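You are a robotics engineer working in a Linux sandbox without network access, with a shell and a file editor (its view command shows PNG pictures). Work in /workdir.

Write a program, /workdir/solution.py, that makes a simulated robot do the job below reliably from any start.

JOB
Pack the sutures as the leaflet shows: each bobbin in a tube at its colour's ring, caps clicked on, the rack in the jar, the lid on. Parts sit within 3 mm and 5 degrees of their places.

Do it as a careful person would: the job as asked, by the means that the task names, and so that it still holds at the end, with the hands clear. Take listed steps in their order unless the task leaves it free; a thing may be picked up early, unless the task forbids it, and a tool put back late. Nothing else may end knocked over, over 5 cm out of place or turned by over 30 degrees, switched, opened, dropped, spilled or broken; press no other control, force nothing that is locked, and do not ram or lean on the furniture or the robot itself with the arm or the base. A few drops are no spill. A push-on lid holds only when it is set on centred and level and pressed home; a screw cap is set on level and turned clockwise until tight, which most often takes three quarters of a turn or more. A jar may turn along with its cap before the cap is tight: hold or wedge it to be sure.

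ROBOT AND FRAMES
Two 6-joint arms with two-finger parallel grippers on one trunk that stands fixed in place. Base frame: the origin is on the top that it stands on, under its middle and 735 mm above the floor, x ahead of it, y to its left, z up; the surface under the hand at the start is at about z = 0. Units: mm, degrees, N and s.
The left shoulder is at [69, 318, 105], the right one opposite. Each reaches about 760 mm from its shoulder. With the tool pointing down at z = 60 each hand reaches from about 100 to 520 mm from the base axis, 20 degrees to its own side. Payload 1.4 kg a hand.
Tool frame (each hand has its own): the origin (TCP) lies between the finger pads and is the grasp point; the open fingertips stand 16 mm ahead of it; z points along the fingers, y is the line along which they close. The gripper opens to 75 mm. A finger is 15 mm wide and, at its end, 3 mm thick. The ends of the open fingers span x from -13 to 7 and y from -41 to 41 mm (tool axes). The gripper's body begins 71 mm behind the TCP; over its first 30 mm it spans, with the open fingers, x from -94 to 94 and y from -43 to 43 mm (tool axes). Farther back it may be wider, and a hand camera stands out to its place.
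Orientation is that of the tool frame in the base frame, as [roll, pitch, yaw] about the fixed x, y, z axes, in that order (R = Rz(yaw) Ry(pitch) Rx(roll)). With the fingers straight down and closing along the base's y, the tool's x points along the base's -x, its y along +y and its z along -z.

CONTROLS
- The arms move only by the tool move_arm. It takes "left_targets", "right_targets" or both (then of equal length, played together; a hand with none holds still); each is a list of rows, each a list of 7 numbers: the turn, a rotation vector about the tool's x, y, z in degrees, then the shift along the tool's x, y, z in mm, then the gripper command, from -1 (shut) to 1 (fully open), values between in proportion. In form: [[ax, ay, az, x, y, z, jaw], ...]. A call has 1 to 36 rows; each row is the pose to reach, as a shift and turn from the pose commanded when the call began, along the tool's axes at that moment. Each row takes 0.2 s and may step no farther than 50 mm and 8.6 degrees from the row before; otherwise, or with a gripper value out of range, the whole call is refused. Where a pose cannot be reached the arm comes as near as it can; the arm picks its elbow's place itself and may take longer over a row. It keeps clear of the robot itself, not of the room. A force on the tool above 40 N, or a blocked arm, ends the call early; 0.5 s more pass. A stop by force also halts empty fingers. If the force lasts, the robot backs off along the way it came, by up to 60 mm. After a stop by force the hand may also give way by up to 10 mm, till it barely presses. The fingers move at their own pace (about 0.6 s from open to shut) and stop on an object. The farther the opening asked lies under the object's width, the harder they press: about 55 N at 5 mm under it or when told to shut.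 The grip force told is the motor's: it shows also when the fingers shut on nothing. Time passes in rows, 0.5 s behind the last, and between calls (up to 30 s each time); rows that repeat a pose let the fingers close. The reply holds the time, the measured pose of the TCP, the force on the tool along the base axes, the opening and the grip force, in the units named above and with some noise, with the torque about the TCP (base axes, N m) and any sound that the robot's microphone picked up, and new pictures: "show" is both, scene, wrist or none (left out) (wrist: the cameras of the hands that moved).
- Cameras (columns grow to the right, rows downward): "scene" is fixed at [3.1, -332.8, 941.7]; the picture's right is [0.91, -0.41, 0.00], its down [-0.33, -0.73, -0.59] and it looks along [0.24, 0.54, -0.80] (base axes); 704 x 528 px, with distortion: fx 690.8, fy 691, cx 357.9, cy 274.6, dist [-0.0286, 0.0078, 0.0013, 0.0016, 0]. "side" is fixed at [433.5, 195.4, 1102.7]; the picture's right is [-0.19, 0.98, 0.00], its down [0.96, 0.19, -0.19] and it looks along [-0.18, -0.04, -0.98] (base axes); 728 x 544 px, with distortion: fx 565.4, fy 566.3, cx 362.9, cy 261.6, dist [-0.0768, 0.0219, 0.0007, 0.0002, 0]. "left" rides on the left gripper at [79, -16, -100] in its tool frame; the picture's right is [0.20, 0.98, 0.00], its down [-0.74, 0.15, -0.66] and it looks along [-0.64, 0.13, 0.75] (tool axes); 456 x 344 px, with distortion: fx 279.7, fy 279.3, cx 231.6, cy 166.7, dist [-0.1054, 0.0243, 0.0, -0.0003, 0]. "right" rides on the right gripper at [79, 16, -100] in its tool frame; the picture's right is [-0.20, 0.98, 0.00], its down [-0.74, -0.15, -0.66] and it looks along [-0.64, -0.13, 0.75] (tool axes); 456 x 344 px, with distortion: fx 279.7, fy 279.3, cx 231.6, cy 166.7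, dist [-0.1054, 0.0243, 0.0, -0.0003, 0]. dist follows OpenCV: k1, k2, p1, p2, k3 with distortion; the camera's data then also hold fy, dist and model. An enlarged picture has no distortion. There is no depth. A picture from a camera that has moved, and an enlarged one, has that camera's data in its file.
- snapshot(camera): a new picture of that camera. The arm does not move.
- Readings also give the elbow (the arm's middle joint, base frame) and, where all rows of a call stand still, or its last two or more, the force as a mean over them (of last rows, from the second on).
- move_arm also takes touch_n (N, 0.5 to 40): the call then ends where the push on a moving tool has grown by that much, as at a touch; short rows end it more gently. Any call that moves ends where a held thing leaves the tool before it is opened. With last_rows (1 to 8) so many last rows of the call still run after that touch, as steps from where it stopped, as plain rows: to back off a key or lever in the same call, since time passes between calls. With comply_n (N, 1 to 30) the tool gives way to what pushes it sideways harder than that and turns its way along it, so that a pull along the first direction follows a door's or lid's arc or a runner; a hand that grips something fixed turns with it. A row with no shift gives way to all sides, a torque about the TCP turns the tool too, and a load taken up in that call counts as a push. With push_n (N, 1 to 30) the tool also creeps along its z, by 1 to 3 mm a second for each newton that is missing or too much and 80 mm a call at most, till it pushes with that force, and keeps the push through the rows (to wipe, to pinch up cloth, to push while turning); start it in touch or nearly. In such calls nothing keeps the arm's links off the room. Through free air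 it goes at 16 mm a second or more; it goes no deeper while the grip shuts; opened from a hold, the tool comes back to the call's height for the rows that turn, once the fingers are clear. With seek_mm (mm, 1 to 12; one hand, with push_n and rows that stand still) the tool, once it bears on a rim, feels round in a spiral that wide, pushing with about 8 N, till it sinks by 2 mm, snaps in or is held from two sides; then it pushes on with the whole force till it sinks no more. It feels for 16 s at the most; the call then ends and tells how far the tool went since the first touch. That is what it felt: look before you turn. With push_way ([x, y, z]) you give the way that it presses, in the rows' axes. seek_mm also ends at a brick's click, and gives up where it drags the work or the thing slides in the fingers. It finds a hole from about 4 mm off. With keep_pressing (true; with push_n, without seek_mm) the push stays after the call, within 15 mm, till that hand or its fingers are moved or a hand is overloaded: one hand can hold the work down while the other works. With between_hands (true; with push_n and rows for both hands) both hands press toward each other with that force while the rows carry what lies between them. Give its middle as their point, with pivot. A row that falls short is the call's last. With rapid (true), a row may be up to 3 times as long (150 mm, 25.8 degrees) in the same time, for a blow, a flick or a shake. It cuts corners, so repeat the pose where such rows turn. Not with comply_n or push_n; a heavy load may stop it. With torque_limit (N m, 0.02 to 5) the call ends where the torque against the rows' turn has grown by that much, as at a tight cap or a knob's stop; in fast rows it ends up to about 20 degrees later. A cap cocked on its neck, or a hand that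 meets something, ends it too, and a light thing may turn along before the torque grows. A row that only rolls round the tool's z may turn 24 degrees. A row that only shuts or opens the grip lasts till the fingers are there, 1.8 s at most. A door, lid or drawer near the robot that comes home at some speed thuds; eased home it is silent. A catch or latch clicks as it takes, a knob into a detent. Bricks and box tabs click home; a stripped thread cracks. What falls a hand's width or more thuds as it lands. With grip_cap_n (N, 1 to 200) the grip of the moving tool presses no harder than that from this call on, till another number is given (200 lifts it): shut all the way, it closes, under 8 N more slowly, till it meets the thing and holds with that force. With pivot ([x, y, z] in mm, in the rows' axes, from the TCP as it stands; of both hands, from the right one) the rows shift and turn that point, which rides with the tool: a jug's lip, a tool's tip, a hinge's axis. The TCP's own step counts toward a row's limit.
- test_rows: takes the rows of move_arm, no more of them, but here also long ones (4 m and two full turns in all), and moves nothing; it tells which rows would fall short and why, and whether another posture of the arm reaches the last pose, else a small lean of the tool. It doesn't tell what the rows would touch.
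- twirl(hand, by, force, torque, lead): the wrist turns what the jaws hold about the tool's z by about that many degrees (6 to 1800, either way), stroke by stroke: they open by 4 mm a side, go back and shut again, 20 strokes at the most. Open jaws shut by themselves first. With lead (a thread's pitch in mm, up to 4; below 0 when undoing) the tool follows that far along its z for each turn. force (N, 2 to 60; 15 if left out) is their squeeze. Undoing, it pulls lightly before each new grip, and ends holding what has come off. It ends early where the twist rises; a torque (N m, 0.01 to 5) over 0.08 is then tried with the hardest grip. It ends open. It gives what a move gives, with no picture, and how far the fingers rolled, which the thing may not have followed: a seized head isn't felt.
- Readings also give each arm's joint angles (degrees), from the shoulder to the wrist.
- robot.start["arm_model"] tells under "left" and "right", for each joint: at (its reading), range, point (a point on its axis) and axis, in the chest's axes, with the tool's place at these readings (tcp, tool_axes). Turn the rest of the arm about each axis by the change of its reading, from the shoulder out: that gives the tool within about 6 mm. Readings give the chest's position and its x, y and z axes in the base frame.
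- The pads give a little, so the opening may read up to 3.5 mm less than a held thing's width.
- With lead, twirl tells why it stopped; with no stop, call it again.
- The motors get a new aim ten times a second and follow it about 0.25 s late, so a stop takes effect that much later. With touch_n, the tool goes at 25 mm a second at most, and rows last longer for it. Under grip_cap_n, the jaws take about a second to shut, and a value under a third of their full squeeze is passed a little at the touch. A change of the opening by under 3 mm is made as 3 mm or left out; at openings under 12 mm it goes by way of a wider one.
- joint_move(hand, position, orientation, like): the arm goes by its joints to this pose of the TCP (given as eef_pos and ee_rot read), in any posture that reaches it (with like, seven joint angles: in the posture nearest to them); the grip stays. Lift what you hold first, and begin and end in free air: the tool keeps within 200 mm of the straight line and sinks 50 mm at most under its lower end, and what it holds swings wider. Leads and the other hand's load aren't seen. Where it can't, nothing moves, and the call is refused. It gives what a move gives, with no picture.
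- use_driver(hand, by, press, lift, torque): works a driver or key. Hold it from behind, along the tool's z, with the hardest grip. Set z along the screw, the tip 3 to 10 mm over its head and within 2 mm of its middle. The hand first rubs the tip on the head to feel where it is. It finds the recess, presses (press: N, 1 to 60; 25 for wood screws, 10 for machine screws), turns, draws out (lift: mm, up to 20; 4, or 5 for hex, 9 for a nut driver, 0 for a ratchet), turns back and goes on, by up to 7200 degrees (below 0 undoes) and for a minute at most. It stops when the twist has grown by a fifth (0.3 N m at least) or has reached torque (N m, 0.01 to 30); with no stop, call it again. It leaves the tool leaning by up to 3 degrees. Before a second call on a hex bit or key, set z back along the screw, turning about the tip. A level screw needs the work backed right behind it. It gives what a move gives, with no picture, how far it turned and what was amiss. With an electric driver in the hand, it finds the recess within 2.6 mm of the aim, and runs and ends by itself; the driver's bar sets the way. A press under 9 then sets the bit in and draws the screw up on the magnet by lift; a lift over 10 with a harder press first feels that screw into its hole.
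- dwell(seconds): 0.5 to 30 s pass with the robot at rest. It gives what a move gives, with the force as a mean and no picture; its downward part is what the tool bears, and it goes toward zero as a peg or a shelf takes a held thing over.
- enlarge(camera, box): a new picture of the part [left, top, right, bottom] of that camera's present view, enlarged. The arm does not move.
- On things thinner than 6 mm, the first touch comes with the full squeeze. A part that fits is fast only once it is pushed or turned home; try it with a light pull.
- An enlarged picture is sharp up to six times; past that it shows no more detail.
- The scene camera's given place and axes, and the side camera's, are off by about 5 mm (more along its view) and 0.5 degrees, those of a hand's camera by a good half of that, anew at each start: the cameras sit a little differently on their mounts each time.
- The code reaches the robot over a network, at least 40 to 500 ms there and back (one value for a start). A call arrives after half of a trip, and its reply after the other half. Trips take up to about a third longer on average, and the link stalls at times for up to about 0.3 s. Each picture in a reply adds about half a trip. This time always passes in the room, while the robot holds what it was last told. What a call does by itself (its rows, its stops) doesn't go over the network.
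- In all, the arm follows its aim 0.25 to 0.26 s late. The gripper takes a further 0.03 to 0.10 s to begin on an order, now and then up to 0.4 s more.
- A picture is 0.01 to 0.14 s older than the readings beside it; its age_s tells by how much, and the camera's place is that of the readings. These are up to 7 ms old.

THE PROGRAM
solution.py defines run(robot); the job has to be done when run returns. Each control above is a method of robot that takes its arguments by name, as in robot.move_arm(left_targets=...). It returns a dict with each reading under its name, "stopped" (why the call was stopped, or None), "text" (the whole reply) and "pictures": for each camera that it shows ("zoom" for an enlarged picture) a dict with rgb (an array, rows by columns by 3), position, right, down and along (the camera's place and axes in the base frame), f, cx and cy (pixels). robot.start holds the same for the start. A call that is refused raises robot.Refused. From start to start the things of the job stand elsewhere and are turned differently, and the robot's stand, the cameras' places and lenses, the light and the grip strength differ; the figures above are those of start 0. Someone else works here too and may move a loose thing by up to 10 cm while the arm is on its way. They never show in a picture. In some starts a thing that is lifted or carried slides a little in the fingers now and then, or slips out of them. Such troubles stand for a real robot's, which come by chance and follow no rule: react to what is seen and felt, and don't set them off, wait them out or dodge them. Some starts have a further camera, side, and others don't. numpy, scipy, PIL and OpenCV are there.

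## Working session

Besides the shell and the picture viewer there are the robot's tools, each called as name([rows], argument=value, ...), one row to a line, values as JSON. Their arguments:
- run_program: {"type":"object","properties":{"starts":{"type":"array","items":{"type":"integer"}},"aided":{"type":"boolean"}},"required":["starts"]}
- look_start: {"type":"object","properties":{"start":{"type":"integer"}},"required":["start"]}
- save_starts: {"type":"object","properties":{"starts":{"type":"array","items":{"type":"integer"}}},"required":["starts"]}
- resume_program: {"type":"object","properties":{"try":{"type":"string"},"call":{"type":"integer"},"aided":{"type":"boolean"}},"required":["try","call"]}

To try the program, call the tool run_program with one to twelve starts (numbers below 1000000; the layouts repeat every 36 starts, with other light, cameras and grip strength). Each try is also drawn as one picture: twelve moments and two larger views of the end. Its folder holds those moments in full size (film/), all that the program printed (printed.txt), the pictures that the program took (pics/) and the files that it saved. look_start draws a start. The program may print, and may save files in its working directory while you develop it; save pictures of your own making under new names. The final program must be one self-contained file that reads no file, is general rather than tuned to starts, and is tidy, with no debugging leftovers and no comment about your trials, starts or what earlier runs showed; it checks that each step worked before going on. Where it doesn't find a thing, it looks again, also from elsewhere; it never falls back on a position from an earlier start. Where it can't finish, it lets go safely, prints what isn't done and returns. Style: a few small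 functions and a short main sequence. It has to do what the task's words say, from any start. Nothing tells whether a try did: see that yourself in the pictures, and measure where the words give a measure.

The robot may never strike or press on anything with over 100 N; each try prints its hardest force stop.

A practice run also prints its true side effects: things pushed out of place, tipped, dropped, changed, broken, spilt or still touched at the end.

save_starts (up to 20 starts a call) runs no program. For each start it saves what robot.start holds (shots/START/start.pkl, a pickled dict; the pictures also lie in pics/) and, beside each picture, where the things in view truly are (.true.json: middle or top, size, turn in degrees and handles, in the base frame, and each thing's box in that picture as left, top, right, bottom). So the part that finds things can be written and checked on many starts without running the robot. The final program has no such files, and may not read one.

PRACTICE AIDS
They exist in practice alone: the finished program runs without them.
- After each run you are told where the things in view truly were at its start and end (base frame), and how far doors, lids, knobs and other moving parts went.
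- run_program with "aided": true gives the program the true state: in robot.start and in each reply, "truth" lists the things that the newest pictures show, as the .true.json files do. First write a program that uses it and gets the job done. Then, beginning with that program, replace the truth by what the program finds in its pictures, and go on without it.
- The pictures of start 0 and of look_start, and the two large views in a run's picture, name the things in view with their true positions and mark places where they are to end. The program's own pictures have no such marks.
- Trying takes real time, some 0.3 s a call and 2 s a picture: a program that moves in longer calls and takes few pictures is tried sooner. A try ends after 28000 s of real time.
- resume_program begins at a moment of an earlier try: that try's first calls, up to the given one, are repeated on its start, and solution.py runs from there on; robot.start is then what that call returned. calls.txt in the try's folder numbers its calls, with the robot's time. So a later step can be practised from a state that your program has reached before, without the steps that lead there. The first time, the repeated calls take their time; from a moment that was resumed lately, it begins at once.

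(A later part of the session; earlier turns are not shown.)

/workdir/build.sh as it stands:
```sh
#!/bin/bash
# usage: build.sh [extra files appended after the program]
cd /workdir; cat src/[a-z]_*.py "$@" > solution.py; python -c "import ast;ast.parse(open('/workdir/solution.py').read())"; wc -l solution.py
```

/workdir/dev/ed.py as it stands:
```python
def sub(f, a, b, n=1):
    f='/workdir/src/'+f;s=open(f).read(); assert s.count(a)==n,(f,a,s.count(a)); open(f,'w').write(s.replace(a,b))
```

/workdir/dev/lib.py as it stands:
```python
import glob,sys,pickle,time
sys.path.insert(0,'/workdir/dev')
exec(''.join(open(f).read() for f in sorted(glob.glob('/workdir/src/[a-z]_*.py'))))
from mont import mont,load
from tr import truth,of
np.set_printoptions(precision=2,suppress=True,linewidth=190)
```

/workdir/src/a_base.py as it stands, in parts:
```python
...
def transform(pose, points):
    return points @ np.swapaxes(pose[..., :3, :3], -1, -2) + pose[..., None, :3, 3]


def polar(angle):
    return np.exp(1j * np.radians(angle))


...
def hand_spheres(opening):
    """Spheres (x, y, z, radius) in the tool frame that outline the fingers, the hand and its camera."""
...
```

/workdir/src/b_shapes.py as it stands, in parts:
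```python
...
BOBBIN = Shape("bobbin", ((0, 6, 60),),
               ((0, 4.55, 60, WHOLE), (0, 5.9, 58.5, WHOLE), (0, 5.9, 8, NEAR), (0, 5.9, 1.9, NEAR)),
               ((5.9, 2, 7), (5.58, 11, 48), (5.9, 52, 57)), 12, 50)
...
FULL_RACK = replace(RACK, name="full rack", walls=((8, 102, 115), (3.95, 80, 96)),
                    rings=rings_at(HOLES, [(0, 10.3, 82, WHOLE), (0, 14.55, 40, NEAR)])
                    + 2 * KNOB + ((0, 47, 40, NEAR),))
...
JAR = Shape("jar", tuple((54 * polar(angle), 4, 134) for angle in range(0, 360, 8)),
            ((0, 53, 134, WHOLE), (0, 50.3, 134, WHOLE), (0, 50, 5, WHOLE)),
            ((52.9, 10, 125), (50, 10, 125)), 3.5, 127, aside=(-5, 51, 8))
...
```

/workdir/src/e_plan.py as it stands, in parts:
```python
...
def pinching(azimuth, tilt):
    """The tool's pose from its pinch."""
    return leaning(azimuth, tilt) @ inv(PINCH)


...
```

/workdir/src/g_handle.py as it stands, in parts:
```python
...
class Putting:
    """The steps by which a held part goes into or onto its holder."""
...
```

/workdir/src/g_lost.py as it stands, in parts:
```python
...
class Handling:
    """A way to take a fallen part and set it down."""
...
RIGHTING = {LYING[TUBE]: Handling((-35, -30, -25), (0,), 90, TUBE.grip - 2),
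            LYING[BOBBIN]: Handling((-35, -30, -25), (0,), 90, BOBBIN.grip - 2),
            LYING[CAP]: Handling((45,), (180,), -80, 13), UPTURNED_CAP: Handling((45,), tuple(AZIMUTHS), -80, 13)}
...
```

```bash
cd /workdir; cat src/d_arm.py; cat dev/fake.py | head -60
```

```text
# ---------------------------------------------------------------- moving

OPEN = 75.0
FREE_FORCE = 5.0        # what the joints' friction may show as a force in free air
SAFE_HEIGHT = 155.0     # over everything on the table
STRETCH = 513.7         # of the arm, with its elbow just short of its limit
ERROR_SPREAD = np.array([0.7, 0.5, 0.5, 3, 2, 2.5] + [2, 2, 1, 0.15, 0.4, 0.01] + [0.7, 0.4, 0.7, 0.35, 0.35, 0.35])


def enlarge(robot, camera, target=None, half=0.0, pose=None):
    """An undistorted picture of the whole view, or of what lies within half of a target."""
    lens = robot.start["pictures"][camera]
    size = np.array(lens["rgb"].shape[1::-1])
    box = np.r_[0, 0, size]
    if target is not None:
        local = inv(pose) @ np.r_[target, 1]
        ray = local[:2] / max(local[2], 1)
        middle = lens["f"] * ray * (1 + lens["dist"][0] * min(1, ray @ ray)) + [lens["cx"], lens["cy"]]
        extent = size * np.clip(lens["f"] * half / max(local[2], 1) / size[1], 1 / 12, 1 / 2)
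        middle = np.clip(middle, extent, size - extent)
        box = np.r_[middle - extent, middle + extent]
    return robot.enlarge(camera=camera, box=[float(edge) for edge in box])["pictures"]["zoom"]


class Arm:
    """One arm, commanded in true poses: a model of its joint and camera errors corrects the readings."""

    def __init__(self, robot, hand):
        self.robot, self.hand = robot, hand
        self.side = 1 if hand == "left" else -1
        self.base = shift(60, 300 * self.side, 105)
        self.jaw, self.load, self.heard = OPEN, None, ""
        self.read(robot.start)
        self.aim = self.reading
        self.told_mount = inv(self.reading) @ camera_pose(robot.start["pictures"][hand])
        self.finger_mount = self.told_mount
        self.assume(np.zeros(len(ERROR_SPREAD)))

    def assume(self, errors):
        """Take these joint offsets, this error of the base (as seen at home) and this of the camera."""
        self.offsets = errors[:6]
        told, true = (shift(*forward(HOME + offsets)[:3, 3]) for offsets in (0, self.offsets))
        self.frame = self.base @ told @ to_pose(errors[6:12] + [0, 0, 0, 0, -0.7, 0]) @ inv(true)
        self.mount = to_pose(errors[12:]) @ self.finger_mount

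    def read(self, reply):
        self.reading = shift(*reply[self.hand + "_eef_pos"])
        self.reading[:3, :3] = Rotation.from_euler("xyz", reply[self.hand + "_ee_rot"], degrees=True).as_matrix()
        self.opening = reply[self.hand + "_opening"]
        self.force = np.array(reply[self.hand + "_force"])
        self.heard += reply.get("heard") or ""

    def true(self, reading):
        return self.frame @ forward(inverse(inv(self.base) @ reading) + self.offsets)

    @property
    def pose(self):
        return self.true(self.reading)

    @property
    def ceiling(self):
        """The height of the tool at which it and its load pass over everything."""
        return SAFE_HEIGHT + 11 + (self.load.shape.grip if self.load else 5)

    @property
    def tilt(self):
        """The hand's tilt at which its load stands upright."""
        return np.degrees(np.arctan2(-self.load.local[0, 2], -self.load.local[2, 2]))

    @property
    def bulky(self):
        return bool(self.load) and self.load.shape.span > 20

    def joints(self, poses, stretch=516):
        return inverse(inv(self.frame) @ poses, stretch) - self.offsets

    def reached(self, poses):
        return self.frame @ forward(self.joints(poses, STRETCH) + self.offsets)

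    def leeway(self, poses):
        """How far the joints stay from their limits."""
        joints = self.joints(poses)
        return np.minimum(joints - LOWEST, HIGHEST - joints).min(-1)

    def elbow_room(self, poses):
        """How far the camera, the hand and the fingertips stay from the arm's own foot and upper arm."""
        spheres = np.array([(79, -20 * self.side, -123, 23), (-15, 25, -59, 46), (-15, -25, -59, 46), (0, 0, 0, 15)])
        swing, shoulder = np.moveaxis(self.joints(poses), -1, 0)[:2]
        gaps = []
        for link, low, high, radius in ((self.frame, -105, 26, 45),
                                        (self.frame @ spin(2, swing) @ shift(20) @ spin(1, shoulder), 0, 264, 42)):
            points = transform(inv(link) @ poses, spheres[:, :3])
            gaps.append(norm(points - space(0, np.clip(points[..., 2], low, high)), axis=-1) - radius - spheres[:, 3])
        return np.minimum(*gaps).min(-1)

    def look(self, target=None, half=0.0):
        shot = enlarge(self.robot, self.hand, target, half, self.pose @ self.mount)
        self.reading = camera_pose(shot) @ inv(self.told_mount)
        return Picture(shot, self.pose @ self.mount)

    def line(self, start, end, count=30):
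        motion = to_motion(inv(start) @ end)
        poses = np.array([start @ to_pose(share * motion) for share in np.linspace(0, 1, count)])
        return np.clip(self.joints(poses, STRETCH), LOWEST + 1, HIGHEST - 1)

    def play(self, legs, step, **options):
        """Follow legs of joint angles, in eased runs that each fit into a call and end at rest."""
        poses = []
        for leg in legs:
            leg = self.base @ forward(leg)
            motions = to_motion(inv(leg[:-1]) @ leg[1:])
            rows = np.maximum(norm(motions[:, :3], axis=1) / step, norm(motions[:, 3:], axis=1) / 7)
            effort = np.r_[0, np.cumsum(rows)]
            starts, length = np.linspace(0, effort[-1], int(effort[-1] / 21) + 1, endpoint=False, retstep=True)
            eased = length * np.r_[np.sin(np.linspace(0, np.pi / 2, int(1.6 * length) + 2)[1:]) ** 2, 1]
            for start in starts:
                if len(poses) + len(eased) > 36:
                    self.follow(np.array(poses), **options)
                    poses = []
                places = np.minimum(np.interp(start + eased, effort, np.arange(len(leg))), len(motions) - 1e-6)
                poses += [leg[int(place)] @ to_pose(place % 1 * motions[int(place)]) for place in places]
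        self.follow(np.array(poses), **options)

    def follow(self, poses, **options):
        """Send one call of rows, and keep track of the pose that the motors aim at."""
        motions = to_motion(inv(self.aim) @ poses)
        rows = [[*motion[3:], *motion[:3], 2 * self.jaw / OPEN - 1] for motion in motions.tolist()]
        try:
            reply = self.robot.move_arm(**{self.hand + "_targets": rows}, **options)
        except self.robot.Refused as refusal:
            raise Trouble(refusal) from refusal
        self.read(reply)
        if reply["stopped"]:
            self.aim = self.reading
            raise Trouble(reply["stopped"])
        lag = to_motion(inv(poses[-1]) @ self.reading)
        trust = 0 if norm(self.force) > FREE_FORCE else 1 if norm(lag[:3]) > 3 else 0.3
        self.aim = poses[-1] @ to_pose(trust * lag)

    def glide(self, goal, step=12, **options):
        self.play([self.line(self.true(self.aim), goal)], step, **options)

    def settle(self, goal, tolerance=1.2):
        """Go straight to a pose, and again while the joints' friction leaves it short."""
        for _ in range(3):
            self.glide(goal, 5 if self.bulky else 12)
            if norm((self.pose - goal)[:3, 3]) < tolerance or norm(self.force) > FREE_FORCE:
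                break

    def travel(self, goal):
        """Go up, over and down."""
        ends = self.true(self.aim), goal
        up, down = (self.line(end, shift(z=max(0, self.ceiling - end[2, 3])) @ end) for end in ends)
        self.play([up, np.linspace(up[-1], down[-1], 40), down[::-1]], 20 if self.bulky else 30 if self.load else 40)

    def set_jaw(self, opening, **options):
        self.jaw = opening
        self.follow(self.aim[None], **options)

    def park(self):
        """Fold the arm up where it points, then swing it outward."""
        folded = [np.array([swing, -25, 110, 80, 0, 0]) for swing in (self.joints(self.pose)[0], 60 * self.side)]
        for joints in folded:
            self.travel(self.frame @ forward(joints + self.offsets))


# logic test without pictures: a perfect robot, fits that agree with the model
from p1 import *
import lib,os,json
G=lib.__dict__
OUT=[]
def log(*a):
    if a[0] in('MOVE','RECOVER'): OUT.append(a)
G['log']=log
class Fake:
    class Refused(Exception): pass
    def __init__(s,S): s.start=S;s.calls=0
    def move_arm(s,**kw):
        h='left' if 'left_targets' in kw else 'right';rows=np.array(kw[h+'_targets']);arm=s.job.both[h=='right'];s.calls+=1
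        P=np.array([np.eye(4)]+[to_pose(np.r_[r[3:6],r[:3]]) for r in rows]);d=to_motion(inv(P[:-1])@P[1:])
        assert len(rows)<=36 and norm(d[:,:3],axis=1).max()<50 and norm(d[:,3:],axis=1).max()<8.6,(norm(d[:,:3],axis=1).max(),norm(d[:,3:],axis=1).max())
        poses=np.array([arm.true(arm.aim@p) for p in P[1:]]);posts=s.job.table.posts(arm.load or s.part)
        room=hand_room(poses,(arm.load.shape.width if arm.load else arm.jaw),posts).min()
        if room<0 : s.bad.append(('hand',s.part and s.part.shape.name,round(room,1)))
        if arm.load and len(rows)>9 and 'touch_n' not in kw:
            foot=(poses@arm.load.local)[:,:3,3];r=clearance(foot[:,None],0,posts+[0,arm.load.shape.span,0]).min()
            if r<3 and foot[:,2].max()>140: s.bad.append(('load',arm.load.shape.name,round(r,1)))
        end=arm.aim@P[-1];w=(rows[-1,6]+1)*37.5
        if w==0: w=s.part.shape.width-1
        return {h+'_eef_pos':end[:3,3],h+'_ee_rot':Rotation.from_matrix(end[:3,:3]).as_euler('xyz',degrees=True),h+'_opening':w,h+'_force':[0,0,0],'stopped':None,'heard':'snap'}
class Pic:
    def fit(s,shape,start,*a): return start,.9
    locate=fit
    def colour(s,p): s.__class__.k=(getattr(s,'k',0)+1)%6;return np.array([[90,90,90],[200,80,80],[80,200,80],[80,80,200],[200,200,80],[130,100,70.]])[s.k]
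Arm.look=lambda s,*a:Pic()
_take=take
def take2(arm,part,*a): arm.robot.part=part;_take(arm,part,*a)
G['take']=take2
_measure=Putting.measure
def measure2(s):
    if s.part.shape is FULL_RACK and s.seat is not TRIM: s.part.pose=shift(2,1)@s.part.pose
    _measure(s)
Putting.measure=measure2
def make(i):
    tab,rack,arm,arms=world(i);rob=Fake(load(i));job=Job(rob);rob.job=job;job.table=tab;rob.bad=[];rob.part=None
    tr=tab.all(TRAY)[0];tab.things.remove(tab.all(CAP)[0]);jar=tab.all(JAR)[0]
    d=np.angle(flat(jar.pose)-flat(rack.pose),deg=True);tr.pose=standing(flat(tr.pose)+50*polar(d-20),0,d)
    t=json.load(open('trays.json')).get(str(i%36))
    if t: tr.pose=standing(complex(*t[:2]),0,t[2])
    for s in GRID: tab.add(CAP,tr,standing(s,4))
    for s in HOLES: tab.add(RING,rack,standing(s))
    job.arm=nearest(job.both,flat(rack.pose));job.arms=list(dict.fromkeys([job.arm,nearest(job.both,flat(jar.pose))]))
    for a in job.both: a.park()
    rob.bad=[]
    return job
if __name__=='__main__':
  rng=np.random.default_rng(int(os.environ.get('SEED',0)))
  for i in map(int,sys.argv[1:]):
    t0=time.time();job=make(i);OUT.clear();note=''
    if os.environ.get('MOVE'):
        for _ in range(99):
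            th=job.table.all([RACK,RACK,JAR,LID][rng.integers(4)])[0];sp=flat(th.pose)+100*polar(rng.uniform(0,360))
            if clearance(space(sp,0)[None,None],th.shape.span+5,job.table.posts(th)[1:])>0: break
        th.pose=standing(sp,0,heading(th.pose));note=f'{th.shape.name}->{sp:.0f}'
    try:
        for name,step in STEPS[1:]: step(job)
```

```bash
cd /workdir/dev; cat > z3.py <<'E'
from fake import *
for tilt in (45,50,55,60,65):
    p=pinching(0,tilt)
    sp=hand_spheres(24)
    w=transform(p,sp[:,:3])[:,2]-sp[:,3]
    print(tilt,'lowest below pinch',w.min().round(1),sp[w.argmin()])
for tilt in (-25,-30,-35):
    p=pinching(0,tilt)
    sp=hand_spheres(24)
    w=transform(p,sp[:,:3])[:,2]-sp[:,3]
    print(tilt,'lowest below pinch',w.min().round(1),sp[w.argmin()])
E
python z3.py
```

```text
45 lowest below pinch -9.2 [ 7. 12. 16.  0.]
50 lowest below pinch -13.7 [  82.    8. -104.   24.]
55 lowest below pinch -26.0 [  82.    8. -104.   24.]
60 lowest below pinch -38.4 [  82.    8. -104.   24.]
65 lowest below pinch -50.6 [  82.    8. -104.   24.]
-25 lowest below pinch -6.2 [-5. 12. 16.  0.]
-30 lowest below pinch -6.3 [-5. 12. 16.  0.]
-35 lowest below pinch -6.4 [-5. 12. 16.  0.]
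```

```bash
cd /workdir/dev; python - <<'E'
from ed import sub
sub('g_lost.py','LYING[BOBBIN]: Handling((-35, -30, -25), (0,), 90, BOBBIN.grip - 2)','LYING[BOBBIN]: Handling((-35, -32), (0,), 90, BOBBIN.grip - 2)')
E
cd ..; ./build.sh dev/debug.py; cd dev; python z2.py 0 3 8 24 5 14 27 11 20 33; cat ../src/f_find.py
```

```text
1768 solution.py
[(('bobbin', 'direct'), 6), (('bobbin', 'lay'), 12), (('bobbin', 'the fallen b'), 2), (('cap', 'direct'), 1), (('cap', 'lay'), 10), (('cap', 'the fallen c'), 2), (('cap^', 'direct'), 13), (('cap^', 'lay'), 1), (('cap^', 'the upturned'), 3), (('tube', 'direct'), 4), (('tube', 'lay'), 12), (('tube', 'the fallen t'), 4)] 17.922577142715454
[0.62 0.66 0.71 0.74 0.76 0.76 0.95 1.   1.11 1.27 1.38 1.47 1.51 1.56 1.56 1.65 1.66 1.67 1.81 1.82 1.84 1.85 1.85 1.85 1.85 1.86 1.87 1.88 1.88 1.89 1.94 1.94 1.98 2.05 2.06 2.08 2.08
 2.09 2.11 2.15 2.16 2.16 2.16 2.17 2.17 2.23 2.35 2.5  2.5  2.54 2.57 2.58 2.58 2.58 2.6  2.62 2.62 2.62 2.68]
# ---------------------------------------------------------------- finding the things

STANDING = (3, 3, 2, 0.5, 0.5, 1.5)
IN_HOLDER = (0.7, 0.7, 0.4, 0.7, 0.7, 0.01)
SNUG = (0.7, 0.7, 0.2, 0.3, 0.3, 0.01)
# Where in a picture a target may lie, and at what cost. A load hides the first.
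RAYS = np.array([(0, -0.3, 1, 0), (0.55, -0.35, 1, 100), (-0.55, -0.35, 1, 100),
                 (0.6, -0.5, 1, 150), (-0.6, -0.5, 1, 150)])


def viewpoints(arm, table, target, reach, tilt=10):
    """Poses well over the things, within reach of the arm's base, from which it sees a target; best first."""
    distances = np.arange(160, 800, 20)
    rays, off_centre = RAYS[bool(arm.load):, :3], RAYS[bool(arm.load):, 3]
    tilts = np.array([[arm.tilt]]) if arm.bulky else TILTS[:, None]
    aims = transform(arm.mount, np.multiply.outer(distances, rays))
    poses = shift(*target) @ leaning(AZIMUTHS, tilts) @ shift(*np.moveaxis(-aims, -1, 0))[:, :, None, None]
    out = flat(poses) - flat(arm.base)
    askew = abs(np.angle(out / (complex(*target[:2]) - flat(arm.base)), deg=True))
    good = (abs(poses[..., 2, 3] - 260) < 140) & (abs(out) < reach) & (out.real > 50) & (askew < 75)
    if arm.load:
        good &= poses[..., 2, 3] > arm.ceiling
    good[good] = (arm.leeway(poses[good]) > 4) & (arm.elbow_room(poses[good]) > 15)
    good[good] = hand_room(poses[good], OPEN, table.posts(arm.load)) > 18
    if not good.any():
        raise NoView("the %s hand has no view of a spot" % arm.hand)
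    cost = abs(tilts - tilt) + abs(distances[:, None, None, None] - 280) / 12 + askew / 4 + off_centre[:, None, None]
    order = np.argsort(cost[good])
    return poses[good][order][cost[good][order] < cost[good].min() + 50]


def view(arm, table, target, half, reach=260, tilt=10):
    arm.travel(viewpoints(arm, table, target, reach, tilt)[0])
    return arm.look(target, half)


def tiles(arm, middle, radius):
    """Spots around an arm whose views together cover a circle."""
    rings = ((160, 40), (260, 33), (400, 25), (600, 18))
    spots = sorted(((bearing, out) for out, step in rings for bearing in np.linspace(-100, 100, 200 // step + 1)))
    spots = np.array([flat(arm.base) + out * polar(bearing) for bearing, out in spots])
    return spots[abs(spots - middle) < radius + 60]


def sweep(arm, table, middle, radius):
    pictures = []
    for spot in tiles(arm, middle, radius):
        with suppress(Trouble):
            pictures.append(view(arm, table, space(spot, 40), 160))
    return pictures


def align_block(shape, pose, pictures):
    """A row of marks also matches one slot further on; the block's own outline tells where it begins."""
    near = space(square(0, 5, 0.7).ravel(), 0)
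    poses = pose @ standing(np.array([-1, 0, 1]) * (ROW[1] - ROW[0]))
    return max(poses, key=lambda one: sum(picture.match(shape, one, near).max() for picture in pictures))


def find(arm, table, shape, pictures, grid, itself=None):
    """The pose of the likeliest thing of this shape in the pictures that a second look bears out."""
    sign, taken = SIGNS[shape], table.posts(itself)
    taken = taken[taken[:, 2].real > 9]
    for _, guess in sightings(pictures, shape, grid, taken):
        with suppress(Trouble):
            closer = [view(arm, table, space(flat(guess @ standing(spot)), sign.z + sign.mark.top / 2), 110)
                      for spot in sign.slots[len(sign.slots) // 6::3]]
            match, pose = next(sightings(closer, shape, square(flat(guess), shape.span + 30, 1.0), taken))
            if shape.lines:
                pose = align_block(shape, pose, closer)
                match = (match + max(picture.locate(shape, pose, 4, STANDING)[1] for picture in closer)) / 2
            if match > sign.least:
                return pose
    raise Trouble("the %s is not to be seen" % shape.name)


def search(arm, table, thing):
    """Find a thing that has been moved: first near where it was, then all around."""
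    spot, period = flat(thing.pose), SIGNS[thing.shape].period
    for radius in (0, 150, 450):
        with suppress(Trouble):
            pictures = sweep(arm, table, spot, radius) if radius else [view(arm, table, thing.at(30), 300)]
            pose = find(arm, table, thing.shape, pictures, square(spot, radius + 150 + thing.shape.span, 1.5), thing)
            turn = (heading(pose) - heading(thing.pose) + period / 2) % period - period / 2
            thing.pose = standing(flat(pose), thing.level, heading(thing.pose) + turn)
            return
    raise Trouble("the %s is not to be seen" % thing.shape.name)


def see(picture, thing, reach=12):
    """Correct a thing's pose from a picture: first that of its root, then its own."""
    if thing.root is thing:
        guess, spread = standing(flat(thing.pose), (thing.pose[2, 3] + thing.level) / 2, heading(thing.pose)), STANDING
    else:
        see(picture, thing.root, reach)
        guess, spread, reach = thing.pose, SNUG if thing.shape is BOBBIN else IN_HOLDER, 1.5
    pose, share = picture.locate(thing.showing, guess, reach, spread)
    if share + thing.credit < LEAST_SHARES[thing.shape] + DOUBT * thing.distance(flat(pose)):
        raise Missing(thing)
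    thing.pose = pose


def close_up(arm, thing):
    shape = thing.showing
    half = max(1.3 * shape.span, (shape.top - shape.hidden) / 2, 0 if thing.root is thing else 32) + 10
    return arm.look(thing.at((shape.hidden + shape.top) / 2), half)


def watch(arm, thing, reach=12):
    """Look at a thing from where the hand is."""
    see(close_up(arm, thing), thing, reach)


def visit(arm, table, thing, tilt=10):
    """Go and look at a thing, and search for its root if that has been moved. Returns the picture."""
    for _ in range(3):
        picture = view(arm, table, thing.at(0.7 * thing.shape.top), min(thing.root.shape.span, 60) + 35, 400, tilt)
        with suppress(Missing):
            see(picture, thing.root, 25)
            return picture
        search(arm, table, thing.root)
    raise Missing(thing.root)


# ---------------------------------------------------------------- learning an arm's errors

def fit_fingers(arm):
    """Find where the hand's camera sits, from its view of the open fingers."""
    arm.set_jaw(OPEN)
    picture = Picture(enlarge(arm.robot, arm.hand), arm.told_mount)
    shifts = np.array(list(product(np.arange(-10, 10.1, 0.8), repeat=3)))
    start = shift(*shifts[picture.match(FINGERS, np.eye(4), shifts).argmax()])
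    fingers, _ = picture.fit(FINGERS, start, [3, 3, 3, 0.01, 0.01, 0.01])
    arm.finger_mount = inv(fingers) @ arm.told_mount
    arm.assume(np.zeros(len(ERROR_SPREAD)))


def sight_rack(arm, spot, half):
    """The rack's pose in the frame of a camera that may be some degrees off its reading, or None."""
    picture = arm.look(space(spot, 40), half)
    grid, camera, guesses = square(spot, half, 2.0), picture.camera, []
    for lean in product((-6, -3, 0, 3, 6), repeat=2):
        picture.camera = displaced(camera, [0, 0, 0, *lean, 0])
        match, pose = next(sightings([picture], RACK, grid))
        guesses.append((match, inv(picture.camera) @ pose))
    picture.camera, (_, pose) = np.eye(4), max(guesses, key=itemgetter(0))
    for _ in range(2):
        pose, share = picture.fit(RACK, pose, [9, 9, 9, 3, 3, 3], shift(z=40), (5, 4, 3, 2, 1.5, 1, 1))
    return pose if share > 0.55 else None


def solve_errors(arm, views):
    """Fit the arm's errors to its views of the rack. Returns the rack's pose and the worst misfit."""
    def racks():
        return np.array([arm.true(reading) @ arm.mount @ seen for reading, seen in views]) @ shift(z=40)

    def misfit(unknowns):
        arm.assume(unknowns[3:] * ERROR_SPREAD)
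        off = to_motion(inv(standing(complex(*unknowns[:2]), 40, unknowns[2])) @ racks())
        off[:, 5] = (off[:, 5] + 30) % 60 - 30
        return np.r_[(off / np.repeat([0.6, 0.12], 3)).ravel(), unknowns[3:]]

    first = racks()[0]
    start = np.r_[first[:2, 3], heading(first), 0 * ERROR_SPREAD]
    best = least_squares(misfit, start).x
    return standing(complex(*best[:2]), 0, best[2]), abs(misfit(best)).max()


def calibrate(arm, table, rack):
    """Learn the arm's errors, and the rack's pose, from eight views of the rack that agree."""
    views, visited, misses = [], [], 0
    while len(views) < 8:
        spot = flat(rack.pose)
        poses = viewpoints(arm, table, space(spot, 40), np.clip(abs(spot - flat(arm.base)), 260, 380 if views else 260))
        poses = poses[:2 * len(poses) // 3 + 1]
        joints = arm.joints(poses)
        novelty = np.min([norm(joints - other, axis=1) for other in visited[-7:] or [joints]], axis=0)
        arm.travel(poses[novelty.argmax()])
        visited.append(joints[novelty.argmax()])
        seen = sight_rack(arm, spot, 75 if len(views) > 1 and not misses else 130)
        misses = misses + 1 if seen is None else 0
        if misses > (2 if views else 0) or len(visited) > 30:
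            raise Trouble("the rack is not to be seen")
        if not misses:
            views.append((arm.reading, seen))
            rack.pose, worst = solve_errors(arm, views)
            if worst > 6 and len(views) > 1:
                del views[:-1]
                rack.pose, _ = solve_errors(arm, views)


def nearest(arms, spot):
    return min(arms, key=lambda arm: abs(flat(arm.base) - spot))


def rack_guesses(robot, arms):
    """Where the rack may be: as the fixed cameras see it, then all around the arms."""
    for camera in sorted({"scene", "side"} & set(robot.start["pictures"]), reverse=True):
        shot = enlarge(robot, camera)
        match, pose = next(sightings([Picture(shot, camera_pose(shot))], RACK, square(400, 600, 2.0)))
        if match > 0.4:
            yield flat(pose)
    for arm in arms:
        yield from tiles(arm, flat(arm.base) + 200, 250)


def meet_rack(robot, arms, table, rack, known=()):
    """Find the rack and calibrate on it the nearest of these arms, which is returned."""
    for spot in chain(known, rack_guesses(robot, arms)):
        arm, rack.pose = nearest(arms, spot), standing(spot)
        with suppress(Trouble):
            calibrate(arm, table, rack)
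            return arm
        arm.park()
    raise Trouble("the rack is not to be seen")
```

```bash
cd /workdir; ./build.sh dev/debug.py; cat dev/debug.py | head -70; cat dev/x_slip.py
```

```text
1768 solution.py


# ================================================================ debugging wrapper (dev only)
import pickle, time, traceback, os
np.set_printoptions(precision=2, suppress=True, linewidth=200)
LOG = open('log.txt', 'w', buffering=1)
STATE = dict(n=0, clock=0, truth={}, fits=[], shots={})
def log(*a): print(f"[{STATE['n']:3d} {STATE['clock']:6.1f}]", *a, file=LOG)
class Spy:
    def __init__(self, robot): self._r = robot
    def __getattr__(self, name):
        f = getattr(self._r, name)
        if name not in ('move_arm', 'enlarge', 'test_rows', 'dwell', 'snapshot', 'joint_move'): return f
        def call(**kw):
            r = f(**kw); STATE['n'] += 1; STATE['clock'] = r.get('clock', STATE['clock'])
            if r.get('truth'): STATE['truth'] = r['truth']
            for t in r.get('truth') or []:
                if t['name'] in ('tube rack', 'soaking jar', 'steel lid'):
                    old = STATE.setdefault('last', {}).get(t['name'])
                    if old and norm(np.subtract(old['centre'], t['centre'])) > 3: log('TRUTH MOVED', t['name'], old['centre'], '->', t['centre'], 'yaw', old.get('yaw'), t.get('yaw'), 'tilt', t.get('tilt'))
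                    if not old or norm(np.subtract(old['centre'], t['centre'])) > 3: STATE['last'][t['name']] = t
            if name == 'enlarge':
                r['pictures']['zoom']['id'] = STATE['n']; STATE['shots'][STATE['n']] = dict(r['pictures']['zoom'], truth=r.get('truth'), rgb=cv2.imencode('.png', r['pictures']['zoom']['rgb'])[1])
            if name == 'move_arm':
                h = 'left' if 'left_targets' in kw else 'right'; rows = kw[h + '_targets']
                extra = {k: v for k, v in r.items() if not k.startswith(('left', 'right', 'chest')) and k not in ('pictures', 'text', 'clock', 'truth', 'stops so far') and not k.startswith('stopped in') and v}
                log(f"   {h[0]} {len(rows):2d}rows last{np.array(rows[-1])[3:]} pos{np.array(r[h+'_eef_pos'])} F{np.array(r[h+'_force'])} open {r[h+'_opening']} gf {r[h+'_gripper_force']}",
                    {k: v for k, v in kw.items() if 'targets' not in k} or '', extra or '')
            return r
        return call
def wrap(owner, name, after):
    f = getattr(owner, name) if owner else globals()[name]
    def g(*a, **k):
        try: r = f(*a, **k)
        except Trouble as e:
            log(name, 'TROUBLE', e); raise
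        after(r, *a, **k); return r
    setattr(owner, name, g) if owner else globals().__setitem__(name, g)
def after_fit(r, pic, shape, start, spread, pivot=np.eye(4), widths=None):
    name = getattr(shape, 'name', 'fingers')
    STATE['fits'].append(dict(id=pic.shot.get('id'), camera=pic.camera, name=name, hidden=getattr(shape, 'hidden', 0), start=start, spread=spread, pivot=pivot, pose=r[0], share=r[1]))
    tr = ''
    T = [t for t in (STATE['shots'].get(pic.shot.get('id'), {}).get('truth') or []) if t['name'].endswith(name.split()[-1]) and 'block' not in name]
    if T and pic.camera[2, 3] != 0:
        c = (r[0] @ shift(z=shape.top / 2))[:3, 3]; t = min(T, key=lambda t: norm(c - t['centre']))
        if name != 'cap' or norm(c - t['centre']) < 20: tr = f"TRUTH-fit{np.round(t['centre'] - c, 1)} tilt {t.get('tilt')}"
    log(f" fit {name} pic{pic.shot.get('id')} share {r[1]:.2f} at{r[0][:3,3].round(1)} lean{np.degrees(r[0][:2,2]).round(1)} moved{to_motion(inv(start@pivot)@r[0]@pivot).round(1)}", tr)
wrap(Picture, 'fit', after_fit)
wrap(Picture, '__init__', lambda r, pic, shot, camera: STATE.setdefault('cams', {}).__setitem__(shot.get('id'), camera))
wrap(None, 'solve_errors', lambda r, arm, views: log(' errors', len(views), 'rack', r[0][:2, 3], 'worst', round(r[1], 1), 'offsets', arm.offsets))
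_sightings = sightings
def sightings(pictures, shape, grid, taken=()):
    found = list(_sightings(pictures, shape, grid, taken))
    if not (shape is RACK and grid.size < 20000): log(' sightings', shape.name, 'pics', [p.shot.get('id') for p in pictures][:3], len(pictures), ' '.join(f'{m:.2f}@{flat(p):.0f}' for m, p in found))
    return iter(found)
_run = run
def run(robot):
    t0 = time.time()
    try: _run(Spy(robot))
    except Exception: log(traceback.format_exc()); print(traceback.format_exc().splitlines()[-1][-200:])
    log('done; real', round(time.time() - t0), 'cpu', round(time.process_time()))
    pickle.dump(STATE, open('state.pkl', 'wb'))


# dev only: let small parts go in mid-carry, and carry on without those that cannot be got back
SLIP = dict(rng=None, left={}, armed=False)
_follow = Arm.follow
def follow(arm, poses, **options):
    part = arm.load
    if SLIP['rng'] is None: SLIP['rng'] = np.random.default_rng(int(abs(arm.robot.start['left_eef_pos'][0]) * 10) + 1)
    rng = SLIP['rng']
    if part and part.shape in LYING and len(poses) > 12 and 'touch_n' not in options and part.pose[2, 3] > 30 and (arm.true(poses[-1]) @ part.local)[2, 3] > 60 and SLIP['left'].setdefault(part.shape, 2) and not getattr(part, 'slipped', 0) and rng.random() < 0.7:
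        SLIP['left'][part.shape] -= 1; part.slipped = 1
        k = int(rng.uniform(0.12, 0.8) * len(poses))
        motions = to_motion(inv(arm.aim) @ poses[:k + 2])
        rows = [[*m[3:], *m[:3], -1 if i < k - 1 else 2 * (part.shape.width + 8) / OPEN - 1] for i, m in enumerate(motions.tolist())]
        arm.read(arm.robot.move_arm(**{arm.hand + '_targets': rows})); arm.aim = poses[k + 1]
        log('FORCED DROP', part.shape.name, np.round(part.pose[:3, 3]))
        raise Trouble('forced drop')
    return _follow(arm, poses, **options)
Arm.follow = follow
def odd():
    return [(t['name'][-6:], t['centre'], t.get('tilt'), t.get('yaw')) for t in STATE['truth'] if t['name'].endswith(('tube', 'bobbin', 'cap')) and (t.get('tilt', 0) > 5 or t['name'].endswith('cap') or round(t['centre'][2]) not in (35, 40, 41, 42, 43, 45))]
_examine = examine
def examine(*a):
    log('TRUE', odd()); return _examine(*a)
_retrieve = Job.retrieve
class Gone(Exception): pass
def retrieve(job, part, spot):
    upright = part.shape
    try:
        _retrieve(job, part, spot)
        how = 'held' if job.arm.load else 'standing' if part.on is job.table else 'NOT FOUND'
        if how[0] == 'N': view(job.arm, job.table, part.at(20), 200); log('TRUE', odd())
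    except Trouble as e: how = f'FAILED {e}'
    log('RETRIEVED', upright.name, how); print(upright.name, how, end='; ')
    if how[0] == 'F' or how[0] == 'N' and upright is not CAP and not any(t['name'].endswith(upright.name) and abs(complex(*t['centre'][:2]) - flat(part.pose)) < 4 for t in STATE['truth']):
        gone = Gone(); gone.part = part; raise gone
Job.retrieve = retrieve
_join = Job.join
def join(job, pairs):
    while pairs:
        try: return _join(job, pairs)
        except Gone as gone:
            if gone.part.shape in LYING: job.table.things.remove(gone.part)
            done = lambda p, h: p is gone.part or p.on.shape in (RING, TUBE) if isinstance(p.on, Thing) else p is gone.part
            full = lambda p, h: any(t.on is h and t.shape is p.shape for t in job.table.things)
            pairs = [(p, h) for p, h in pairs if not done(p, h) and not full(p, h)]
Job.join = join
def place_bobbins(job):
    job.join([(b, t) for b, t in product(job.table.all(BOBBIN), job.table.all(TUBE)) if b.colour == t.on.colour])
STEPS = STEPS[:5]
```

run_program(starts=[202,18], aided=true)

```text
start 202: the program ran to its end; ended at 1305 s after 667 calls; force stops 0; side effects: none; picture: runs/028_start202/film.png
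truly, at the start (base frame, mm): tube rack middle [313.0, 149.0, 59.0], turned 95.0 degrees; suture tube middle [365.0, 451.0, 41.0], turned 0.0 degrees; suture bobbin middle [224.0, 322.0, 35.0], turned -10.0 degrees; suture tube middle [366.0, 411.0, 41.0], turned 0.0 degrees; suture bobbin middle [246.0, 440.0, 35.0], turned -10.0 degrees; suture tube middle [366.0, 371.0, 41.0], turned 0.0 degrees; suture bobbin middle [210.0, 243.0, 35.0], turned -10.0 degrees; suture tube middle [366.0, 331.0, 41.0], turned 0.0 degrees; suture bobbin middle [239.0, 400.0, 35.0], turned -10.0 degrees; suture tube middle [366.0, 291.0, 41.0], turned 0.0 degrees; suture bobbin middle [217.0, 282.0, 35.0], turned -10.0 degrees; suture tube middle [366.0, 251.0, 41.0], turned 0.0 degrees; suture bobbin middle [232.0, 361.0, 35.0], turned -10.0 degrees; soaking jar middle [519.0, -256.0, 67.0], turned -15.0 degrees; steel lid middle [439.0, -42.0, 19.0], turned 0.0 degrees; tube cap middle [232.0, -24.0, 12.0], turned 16.0 degrees
truly, at the end (base frame, mm): tube rack middle [521.0, -255.0, 64.0], turned 46.0 degrees; suture tube middle [514.0, -286.0, 45.0], turned -118.0 degrees; suture bobbin middle [544.0, -276.0, 43.0], turned 171.0 degrees; suture tube middle [528.0, -225.0, 45.0], turned -98.0 degrees; suture bobbin middle [551.0, -247.0, 43.0], turned -134.0 degrees; suture tube middle [498.0, -234.0, 45.0], turned -79.0 degrees; suture bobbin middle [528.0, -224.0, 43.0], turned -108.0 degrees; suture tube middle [551.0, -246.0, 45.0], turned -148.0 degrees; suture bobbin middle [499.0, -234.0, 43.0], turned -91.0 degrees; suture tube middle [544.0, -277.0, 45.0], turned -9.0 degrees; suture bobbin middle [490.0, -264.0, 43.0], turned -103.0 degrees; suture tube middle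 [490.0, -264.0, 45.0], turned 2.0 degrees; suture bobbin middle [514.0, -285.0, 43.0], turned -165.0 degrees; soaking jar middle [519.0, -256.0, 67.0], turned -15.0 degrees; steel lid middle [520.0, -257.0, 145.0], turned -20.0 degrees; tube cap middle [551.0, -246.0, 78.0], turned 47.0 degrees

start 18: the program ran to its end; ended at 1424 s after 707 calls; force stops 0; side effects: none; picture: runs/028_start18/film.png
truly, at the start (base frame, mm): tube rack middle [291.0, 237.0, 59.0], turned -90.0 degrees; suture tube middle [406.0, 562.0, 41.0], turned 11.0 degrees; suture bobbin middle [245.0, 409.0, 35.0], turned 18.0 degrees; suture tube middle [413.0, 523.0, 41.0], turned 11.0 degrees; suture bobbin middle [209.0, 524.0, 35.0], turned 18.0 degrees; suture tube middle [421.0, 484.0, 41.0], turned 11.0 degrees; suture bobbin middle [270.0, 333.0, 35.0], turned 18.0 degrees; suture tube middle [428.0, 444.0, 41.0], turned 11.0 degrees; suture bobbin middle [221.0, 485.0, 35.0], turned 18.0 degrees; suture tube middle [436.0, 405.0, 41.0], turned 11.0 degrees; suture bobbin middle [258.0, 371.0, 35.0], turned 18.0 degrees; suture tube middle [444.0, 366.0, 41.0], turned 11.0 degrees; suture bobbin middle [233.0, 447.0, 35.0], turned 18.0 degrees; soaking jar middle [530.0, -114.0, 67.0], turned 12.0 degrees; steel lid middle [365.0, 70.0, 19.0], turned -12.0 degrees; tube cap middle [177.0, 86.0, 12.0], turned -6.0 degrees
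truly, at the end (base frame, mm): tube rack middle [531.0, -113.0, 64.0], turned -142.0 degrees; suture tube middle [512.0, -88.0, 45.0], turned -51.0 degrees; suture bobbin middle [512.0, -89.0, 43.0], turned -85.0 degrees; suture tube middle [543.0, -84.0, 45.0], turned -119.0 degrees; suture bobbin middle [499.0, -117.0, 43.0], turned -110.0 degrees; suture tube middle [500.0, -117.0, 45.0], turned -25.0 degrees; suture bobbin middle [519.0, -143.0, 43.0], turned -27.0 degrees; suture tube middle [562.0, -109.0, 45.0], turned -143.0 degrees; suture bobbin middle [551.0, -138.0, 43.0], turned -36.0 degrees; suture tube middle [519.0, -143.0, 45.0], turned -80.0 degrees; suture bobbin middle [563.0, -109.0, 43.0], turned -98.0 degrees; suture tube middle [551.0, -138.0, 45.0], turned -22.0 degrees; suture bobbin middle [544.0, -83.0, 43.0], turned -109.0 degrees; soaking jar middle [531.0, -113.0, 67.0], turned 12.0 degrees; steel lid middle [530.0, -113.0, 145.0], turned -42.0 degrees; tube cap middle [543.0, -84.0, 78.0], turned 74.0 degrees
```

```bash
cd /workdir; for s in 202 18; do echo == $s; cat runs/028_start$s/printed.txt; grep -E "MOVE .*(rack|lid|jar)|HOP|SEATED|SITS|RECOVER|PAIRING|done" runs/028_start$s/log.txt | cut -c1-220; done
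```

```text
== 202
[138  462.8] PAIRING [0 2 4 3 1 5] total 0.23108865 margin 2.7986906
[604 1180.7] MOVE right full rack to jar cost 0.35 tilt 35 az 60 10 drop 0
[639 1250.0] SEATED full rack [1.38 0.68 0.  ]
[639 1250.0] SITS full rack [1.49 0.76 4.5 ] [-0.1   0.09]
[639 1250.0] MOVE right lid to jar cost 0.03 tilt 25 az 30 10 drop 0
[665 1295.8] SITS lid [  0.33   0.39 125.99] [-0.33 -0.08]
[667 1305.2] done; real 747 cpu 253
== 18
[142  480.5] PAIRING [0 2 4 3 1 5] total 0.44497687 margin 2.5063803
[167  529.7] RECOVER the block of tubes is not where it was
[612 1252.2] MOVE right full rack to jar cost 1.86 tilt 45 az 70 20 drop 0
[643 1323.1] SEATED full rack [2.36 2.1  0.  ]
[643 1323.1] SITS full rack [2.27 2.05 4.46] [-0.1   0.19]
[643 1323.1] RECOVER the full rack does not sit right
[643 1323.1] MOVE right full rack to jar cost 5.08 tilt 30 az 20 20 drop 0
[661 1341.6] HOP (2.1+1.8j) 0j 5.1
[666 1348.0] HOP (-0.5+0.2j) 0j 5.0
[671 1357.7] SEATED full rack [-0.05  0.72  0.  ]
[671 1357.7] SITS full rack [-0.46  0.66  4.63] [-0.02  0.27]
[671 1357.7] MOVE right lid to jar cost 0.15 tilt 30 az 50 20 drop 0
[705 1413.3] SITS lid [  0.36  -0.42 126.61] [-0.16  0.29]
[707 1424.1] done; real 773 cpu 249
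```

```bash
cd /workdir; cat > dev/x_trim.py <<'E'


# dev only: the rack is first set down off the middle
_sink = Putting.sink
def sink(self, z, nudge=0):
    if self.part.shape is FULL_RACK and self.holder.shape is JAR:
        nudge = nudge + 3.5 * polar(37 * self.arm.robot.start['left_eef_pos'][0])
    return _sink(self, z, nudge)
Putting.sink = sink
E
./build.sh dev/debug.py dev/x_trim.py
```

```text
1777 solution.py
```

run_program(starts=[202,22,24,50], aided=true)

```text
start 202: the program ran to its end; ended at 1370 s after 730 calls; force stops 0; side effects: none; picture: runs/029_start202/film.png
truly, at the start (base frame, mm): tube rack middle [313.0, 149.0, 59.0], turned 95.0 degrees; suture tube middle [365.0, 451.0, 41.0], turned 0.0 degrees; suture bobbin middle [224.0, 322.0, 35.0], turned -10.0 degrees; suture tube middle [366.0, 411.0, 41.0], turned 0.0 degrees; suture bobbin middle [246.0, 440.0, 35.0], turned -10.0 degrees; suture tube middle [366.0, 371.0, 41.0], turned 0.0 degrees; suture bobbin middle [210.0, 243.0, 35.0], turned -10.0 degrees; suture tube middle [366.0, 331.0, 41.0], turned 0.0 degrees; suture bobbin middle [239.0, 400.0, 35.0], turned -10.0 degrees; suture tube middle [366.0, 291.0, 41.0], turned 0.0 degrees; suture bobbin middle [217.0, 282.0, 35.0], turned -10.0 degrees; suture tube middle [366.0, 251.0, 41.0], turned 0.0 degrees; suture bobbin middle [232.0, 361.0, 35.0], turned -10.0 degrees; soaking jar middle [519.0, -256.0, 67.0], turned -15.0 degrees; steel lid middle [439.0, -42.0, 19.0], turned 0.0 degrees; tube cap middle [232.0, -24.0, 12.0], turned 16.0 degrees
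truly, at the end (base frame, mm): tube rack middle [520.0, -256.0, 64.0], turned 46.0 degrees; suture tube middle [527.0, -226.0, 45.0], turned -82.0 degrees; suture bobbin middle [542.0, -278.0, 43.0], turned 155.0 degrees; suture tube middle [497.0, -234.0, 45.0], turned -90.0 degrees; suture bobbin middle [551.0, -248.0, 43.0], turned -163.0 degrees; suture tube middle [489.0, -265.0, 45.0], turned -20.0 degrees; suture bobbin middle [527.0, -226.0, 43.0], turned -128.0 degrees; suture tube middle [550.0, -248.0, 45.0], turned -148.0 degrees; suture bobbin middle [498.0, -234.0, 43.0], turned -105.0 degrees; suture tube middle [542.0, -279.0, 45.0], turned -9.0 degrees; suture bobbin middle [489.0, -265.0, 43.0], turned -20.0 degrees; suture tube middle [512.0, -287.0, 45.0], turned -59.0 degrees; suture bobbin middle [512.0, -286.0, 43.0], turned -179.0 degrees; soaking jar middle [520.0, -256.0, 67.0], turned -15.0 degrees; steel lid middle [521.0, -257.0, 145.0], turned -20.0 degrees; tube cap middle [550.0, -248.0, 78.0], turned -84.0 degrees

start 22: the program ran to its end; ended at 1244 s after 746 calls; force stops 0; side effects: none; picture: runs/029_start22/film.png
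truly, at the start (base frame, mm): tube rack middle [313.0, 149.0, 59.0], turned 95.0 degrees; suture tube middle [365.0, 451.0, 41.0], turned 0.0 degrees; suture bobbin middle [224.0, 322.0, 35.0], turned -10.0 degrees; suture tube middle [366.0, 411.0, 41.0], turned 0.0 degrees; suture bobbin middle [246.0, 440.0, 35.0], turned -10.0 degrees; suture tube middle [366.0, 371.0, 41.0], turned 0.0 degrees; suture bobbin middle [210.0, 243.0, 35.0], turned -10.0 degrees; suture tube middle [366.0, 331.0, 41.0], turned 0.0 degrees; suture bobbin middle [239.0, 400.0, 35.0], turned -10.0 degrees; suture tube middle [366.0, 291.0, 41.0], turned 0.0 degrees; suture bobbin middle [217.0, 282.0, 35.0], turned -10.0 degrees; suture tube middle [366.0, 251.0, 41.0], turned 0.0 degrees; suture bobbin middle [232.0, 361.0, 35.0], turned -10.0 degrees; soaking jar middle [519.0, -256.0, 67.0], turned -15.0 degrees; steel lid middle [439.0, -42.0, 19.0], turned 0.0 degrees; tube cap middle [232.0, -24.0, 12.0], turned 16.0 degrees
truly, at the end (base frame, mm): tube rack middle [519.0, -256.0, 64.0], turned 45.0 degrees; suture tube middle [489.0, -264.0, 45.0], turned -171.0 degrees; suture bobbin middle [541.0, -277.0, 43.0], turned -175.0 degrees; suture tube middle [497.0, -233.0, 45.0], turned -40.0 degrees; suture bobbin middle [549.0, -247.0, 43.0], turned -146.0 degrees; suture tube middle [527.0, -225.0, 45.0], turned -100.0 degrees; suture bobbin middle [527.0, -225.0, 43.0], turned -115.0 degrees; suture tube middle [550.0, -248.0, 45.0], turned -161.0 degrees; suture bobbin middle [497.0, -233.0, 43.0], turned -115.0 degrees; suture tube middle [542.0, -277.0, 45.0], turned -11.0 degrees; suture bobbin middle [490.0, -264.0, 43.0], turned -97.0 degrees; suture tube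 middle [512.0, -286.0, 45.0], turned -70.0 degrees; suture bobbin middle [512.0, -286.0, 43.0], turned -152.0 degrees; soaking jar middle [519.0, -256.0, 67.0], turned -15.0 degrees; steel lid middle [519.0, -257.0, 145.0], turned -20.0 degrees; tube cap middle [549.0, -248.0, 78.0], turned -85.0 degrees

start 24: the program ran to its end; ended at 1156 s after 714 calls; force stops 0; side effects: none; picture: runs/029_start24/film.png
truly, at the start (base frame, mm): tube rack middle [356.0, -237.0, 59.0], turned -45.0 degrees; suture tube middle [229.0, 90.0, 41.0], turned 27.0 degrees; suture bobbin middle [161.0, -194.0, 35.0], turned 29.0 degrees; suture tube middle [247.0, 55.0, 41.0], turned 27.0 degrees; suture bobbin middle [103.0, -89.0, 35.0], turned 29.0 degrees; suture tube middle [265.0, 19.0, 41.0], turned 27.0 degrees; suture bobbin middle [200.0, -264.0, 35.0], turned 29.0 degrees; suture tube middle [283.0, -17.0, 41.0], turned 27.0 degrees; suture bobbin middle [122.0, -124.0, 35.0], turned 29.0 degrees; suture tube middle [301.0, -53.0, 41.0], turned 27.0 degrees; suture bobbin middle [180.0, -229.0, 35.0], turned 29.0 degrees; suture tube middle [319.0, -88.0, 41.0], turned 27.0 degrees; suture bobbin middle [141.0, -159.0, 35.0], turned 29.0 degrees; soaking jar middle [583.0, -330.0, 67.0], turned 28.0 degrees; steel lid middle [466.0, -120.0, 19.0], turned 137.0 degrees; tube cap middle [362.0, -422.0, 12.0], turned 65.0 degrees
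truly, at the end (base frame, mm): tube rack middle [586.0, -331.0, 64.0], turned -56.0 degrees; suture tube middle [559.0, -317.0, 45.0], turned -6.0 degrees; suture bobbin middle [559.0, -349.0, 43.0], turned 52.0 degrees; suture tube middle [560.0, -349.0, 45.0], turned -24.0 degrees; suture bobbin middle [589.0, -362.0, 43.0], turned -21.0 degrees; suture tube middle [585.0, -299.0, 45.0], turned -105.0 degrees; suture bobbin middle [615.0, -344.0, 43.0], turned 100.0 degrees; suture tube middle [589.0, -362.0, 45.0], turned 25.0 degrees; suture bobbin middle [613.0, -314.0, 43.0], turned -62.0 degrees; suture tube middle [612.0, -314.0, 45.0], turned -7.0 degrees; suture bobbin middle [585.0, -300.0, 43.0], turned 37.0 degrees; suture tube middle [615.0, -345.0, 45.0], turned -65.0 degrees; suture bobbin middle [559.0, -317.0, 43.0], turned -23.0 degrees; soaking jar middle [585.0, -331.0, 67.0], turned 28.0 degrees; steel lid middle [584.0, -331.0, 145.0], turned 117.0 degrees; tube cap middle [589.0, -362.0, 78.0], turned 42.0 degrees

start 50: the program ran to its end; ended at 1219 s after 687 calls; force stops 0; side effects: none; picture: runs/029_start50/film.png
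truly, at the start (base frame, mm): tube rack middle [375.0, -89.0, 59.0], turned -1.0 degrees; suture tube middle [295.0, 150.0, 41.0], turned 49.0 degrees; suture bobbin middle [176.0, -133.0, 35.0], turned 16.0 degrees; suture tube middle [325.0, 124.0, 41.0], turned 49.0 degrees; suture bobbin middle [142.0, -18.0, 35.0], turned 16.0 degrees; suture tube middle [355.0, 97.0, 41.0], turned 49.0 degrees; suture bobbin middle [198.0, -210.0, 35.0], turned 16.0 degrees; suture tube middle [386.0, 71.0, 41.0], turned 49.0 degrees; suture bobbin middle [153.0, -57.0, 35.0], turned 16.0 degrees; suture tube middle [416.0, 45.0, 41.0], turned 49.0 degrees; suture bobbin middle [187.0, -172.0, 35.0], turned 16.0 degrees; suture tube middle [446.0, 18.0, 41.0], turned 49.0 degrees; suture bobbin middle [165.0, -95.0, 35.0], turned 16.0 degrees; soaking jar middle [718.0, -307.0, 67.0], turned -98.0 degrees; steel lid middle [552.0, -169.0, 19.0], turned 46.0 degrees; tube cap middle [441.0, -299.0, 12.0], turned 48.0 degrees
truly, at the end (base frame, mm): tube rack middle [268.0, -21.0, 64.0], turned -93.0 degrees; suture tube middle [282.0, -49.0, 45.0], turned 78.0 degrees; suture bobbin middle [237.0, -20.0, 43.0], turned -9.0 degrees; suture tube middle [254.0, 7.0, 45.0], turned -52.0 degrees; suture bobbin middle [250.0, -48.0, 43.0], turned -2.0 degrees; suture tube middle [237.0, -20.0, 45.0], turned -32.0 degrees; suture tube middle [299.0, -22.0, 45.0], turned -134.0 degrees; suture bobbin middle [299.0, -22.0, 43.0], turned 30.0 degrees; suture tube middle [251.0, -48.0, 45.0], turned 27.0 degrees; suture bobbin middle [285.0, 4.0, 43.0], turned 22.0 degrees; suture tube middle [285.0, 5.0, 45.0], turned -82.0 degrees; suture bobbin middle [254.0, 7.0, 43.0],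 turned -39.0 degrees; soaking jar middle [268.0, -20.0, 67.0], turned -94.0 degrees; steel lid middle [268.0, -20.0, 145.0], turned 77.0 degrees; tube cap middle [299.0, -22.0, 78.0], turned 7.0 degrees; tube cap middle [237.0, -20.0, 78.0], turned 58.0 degrees
```

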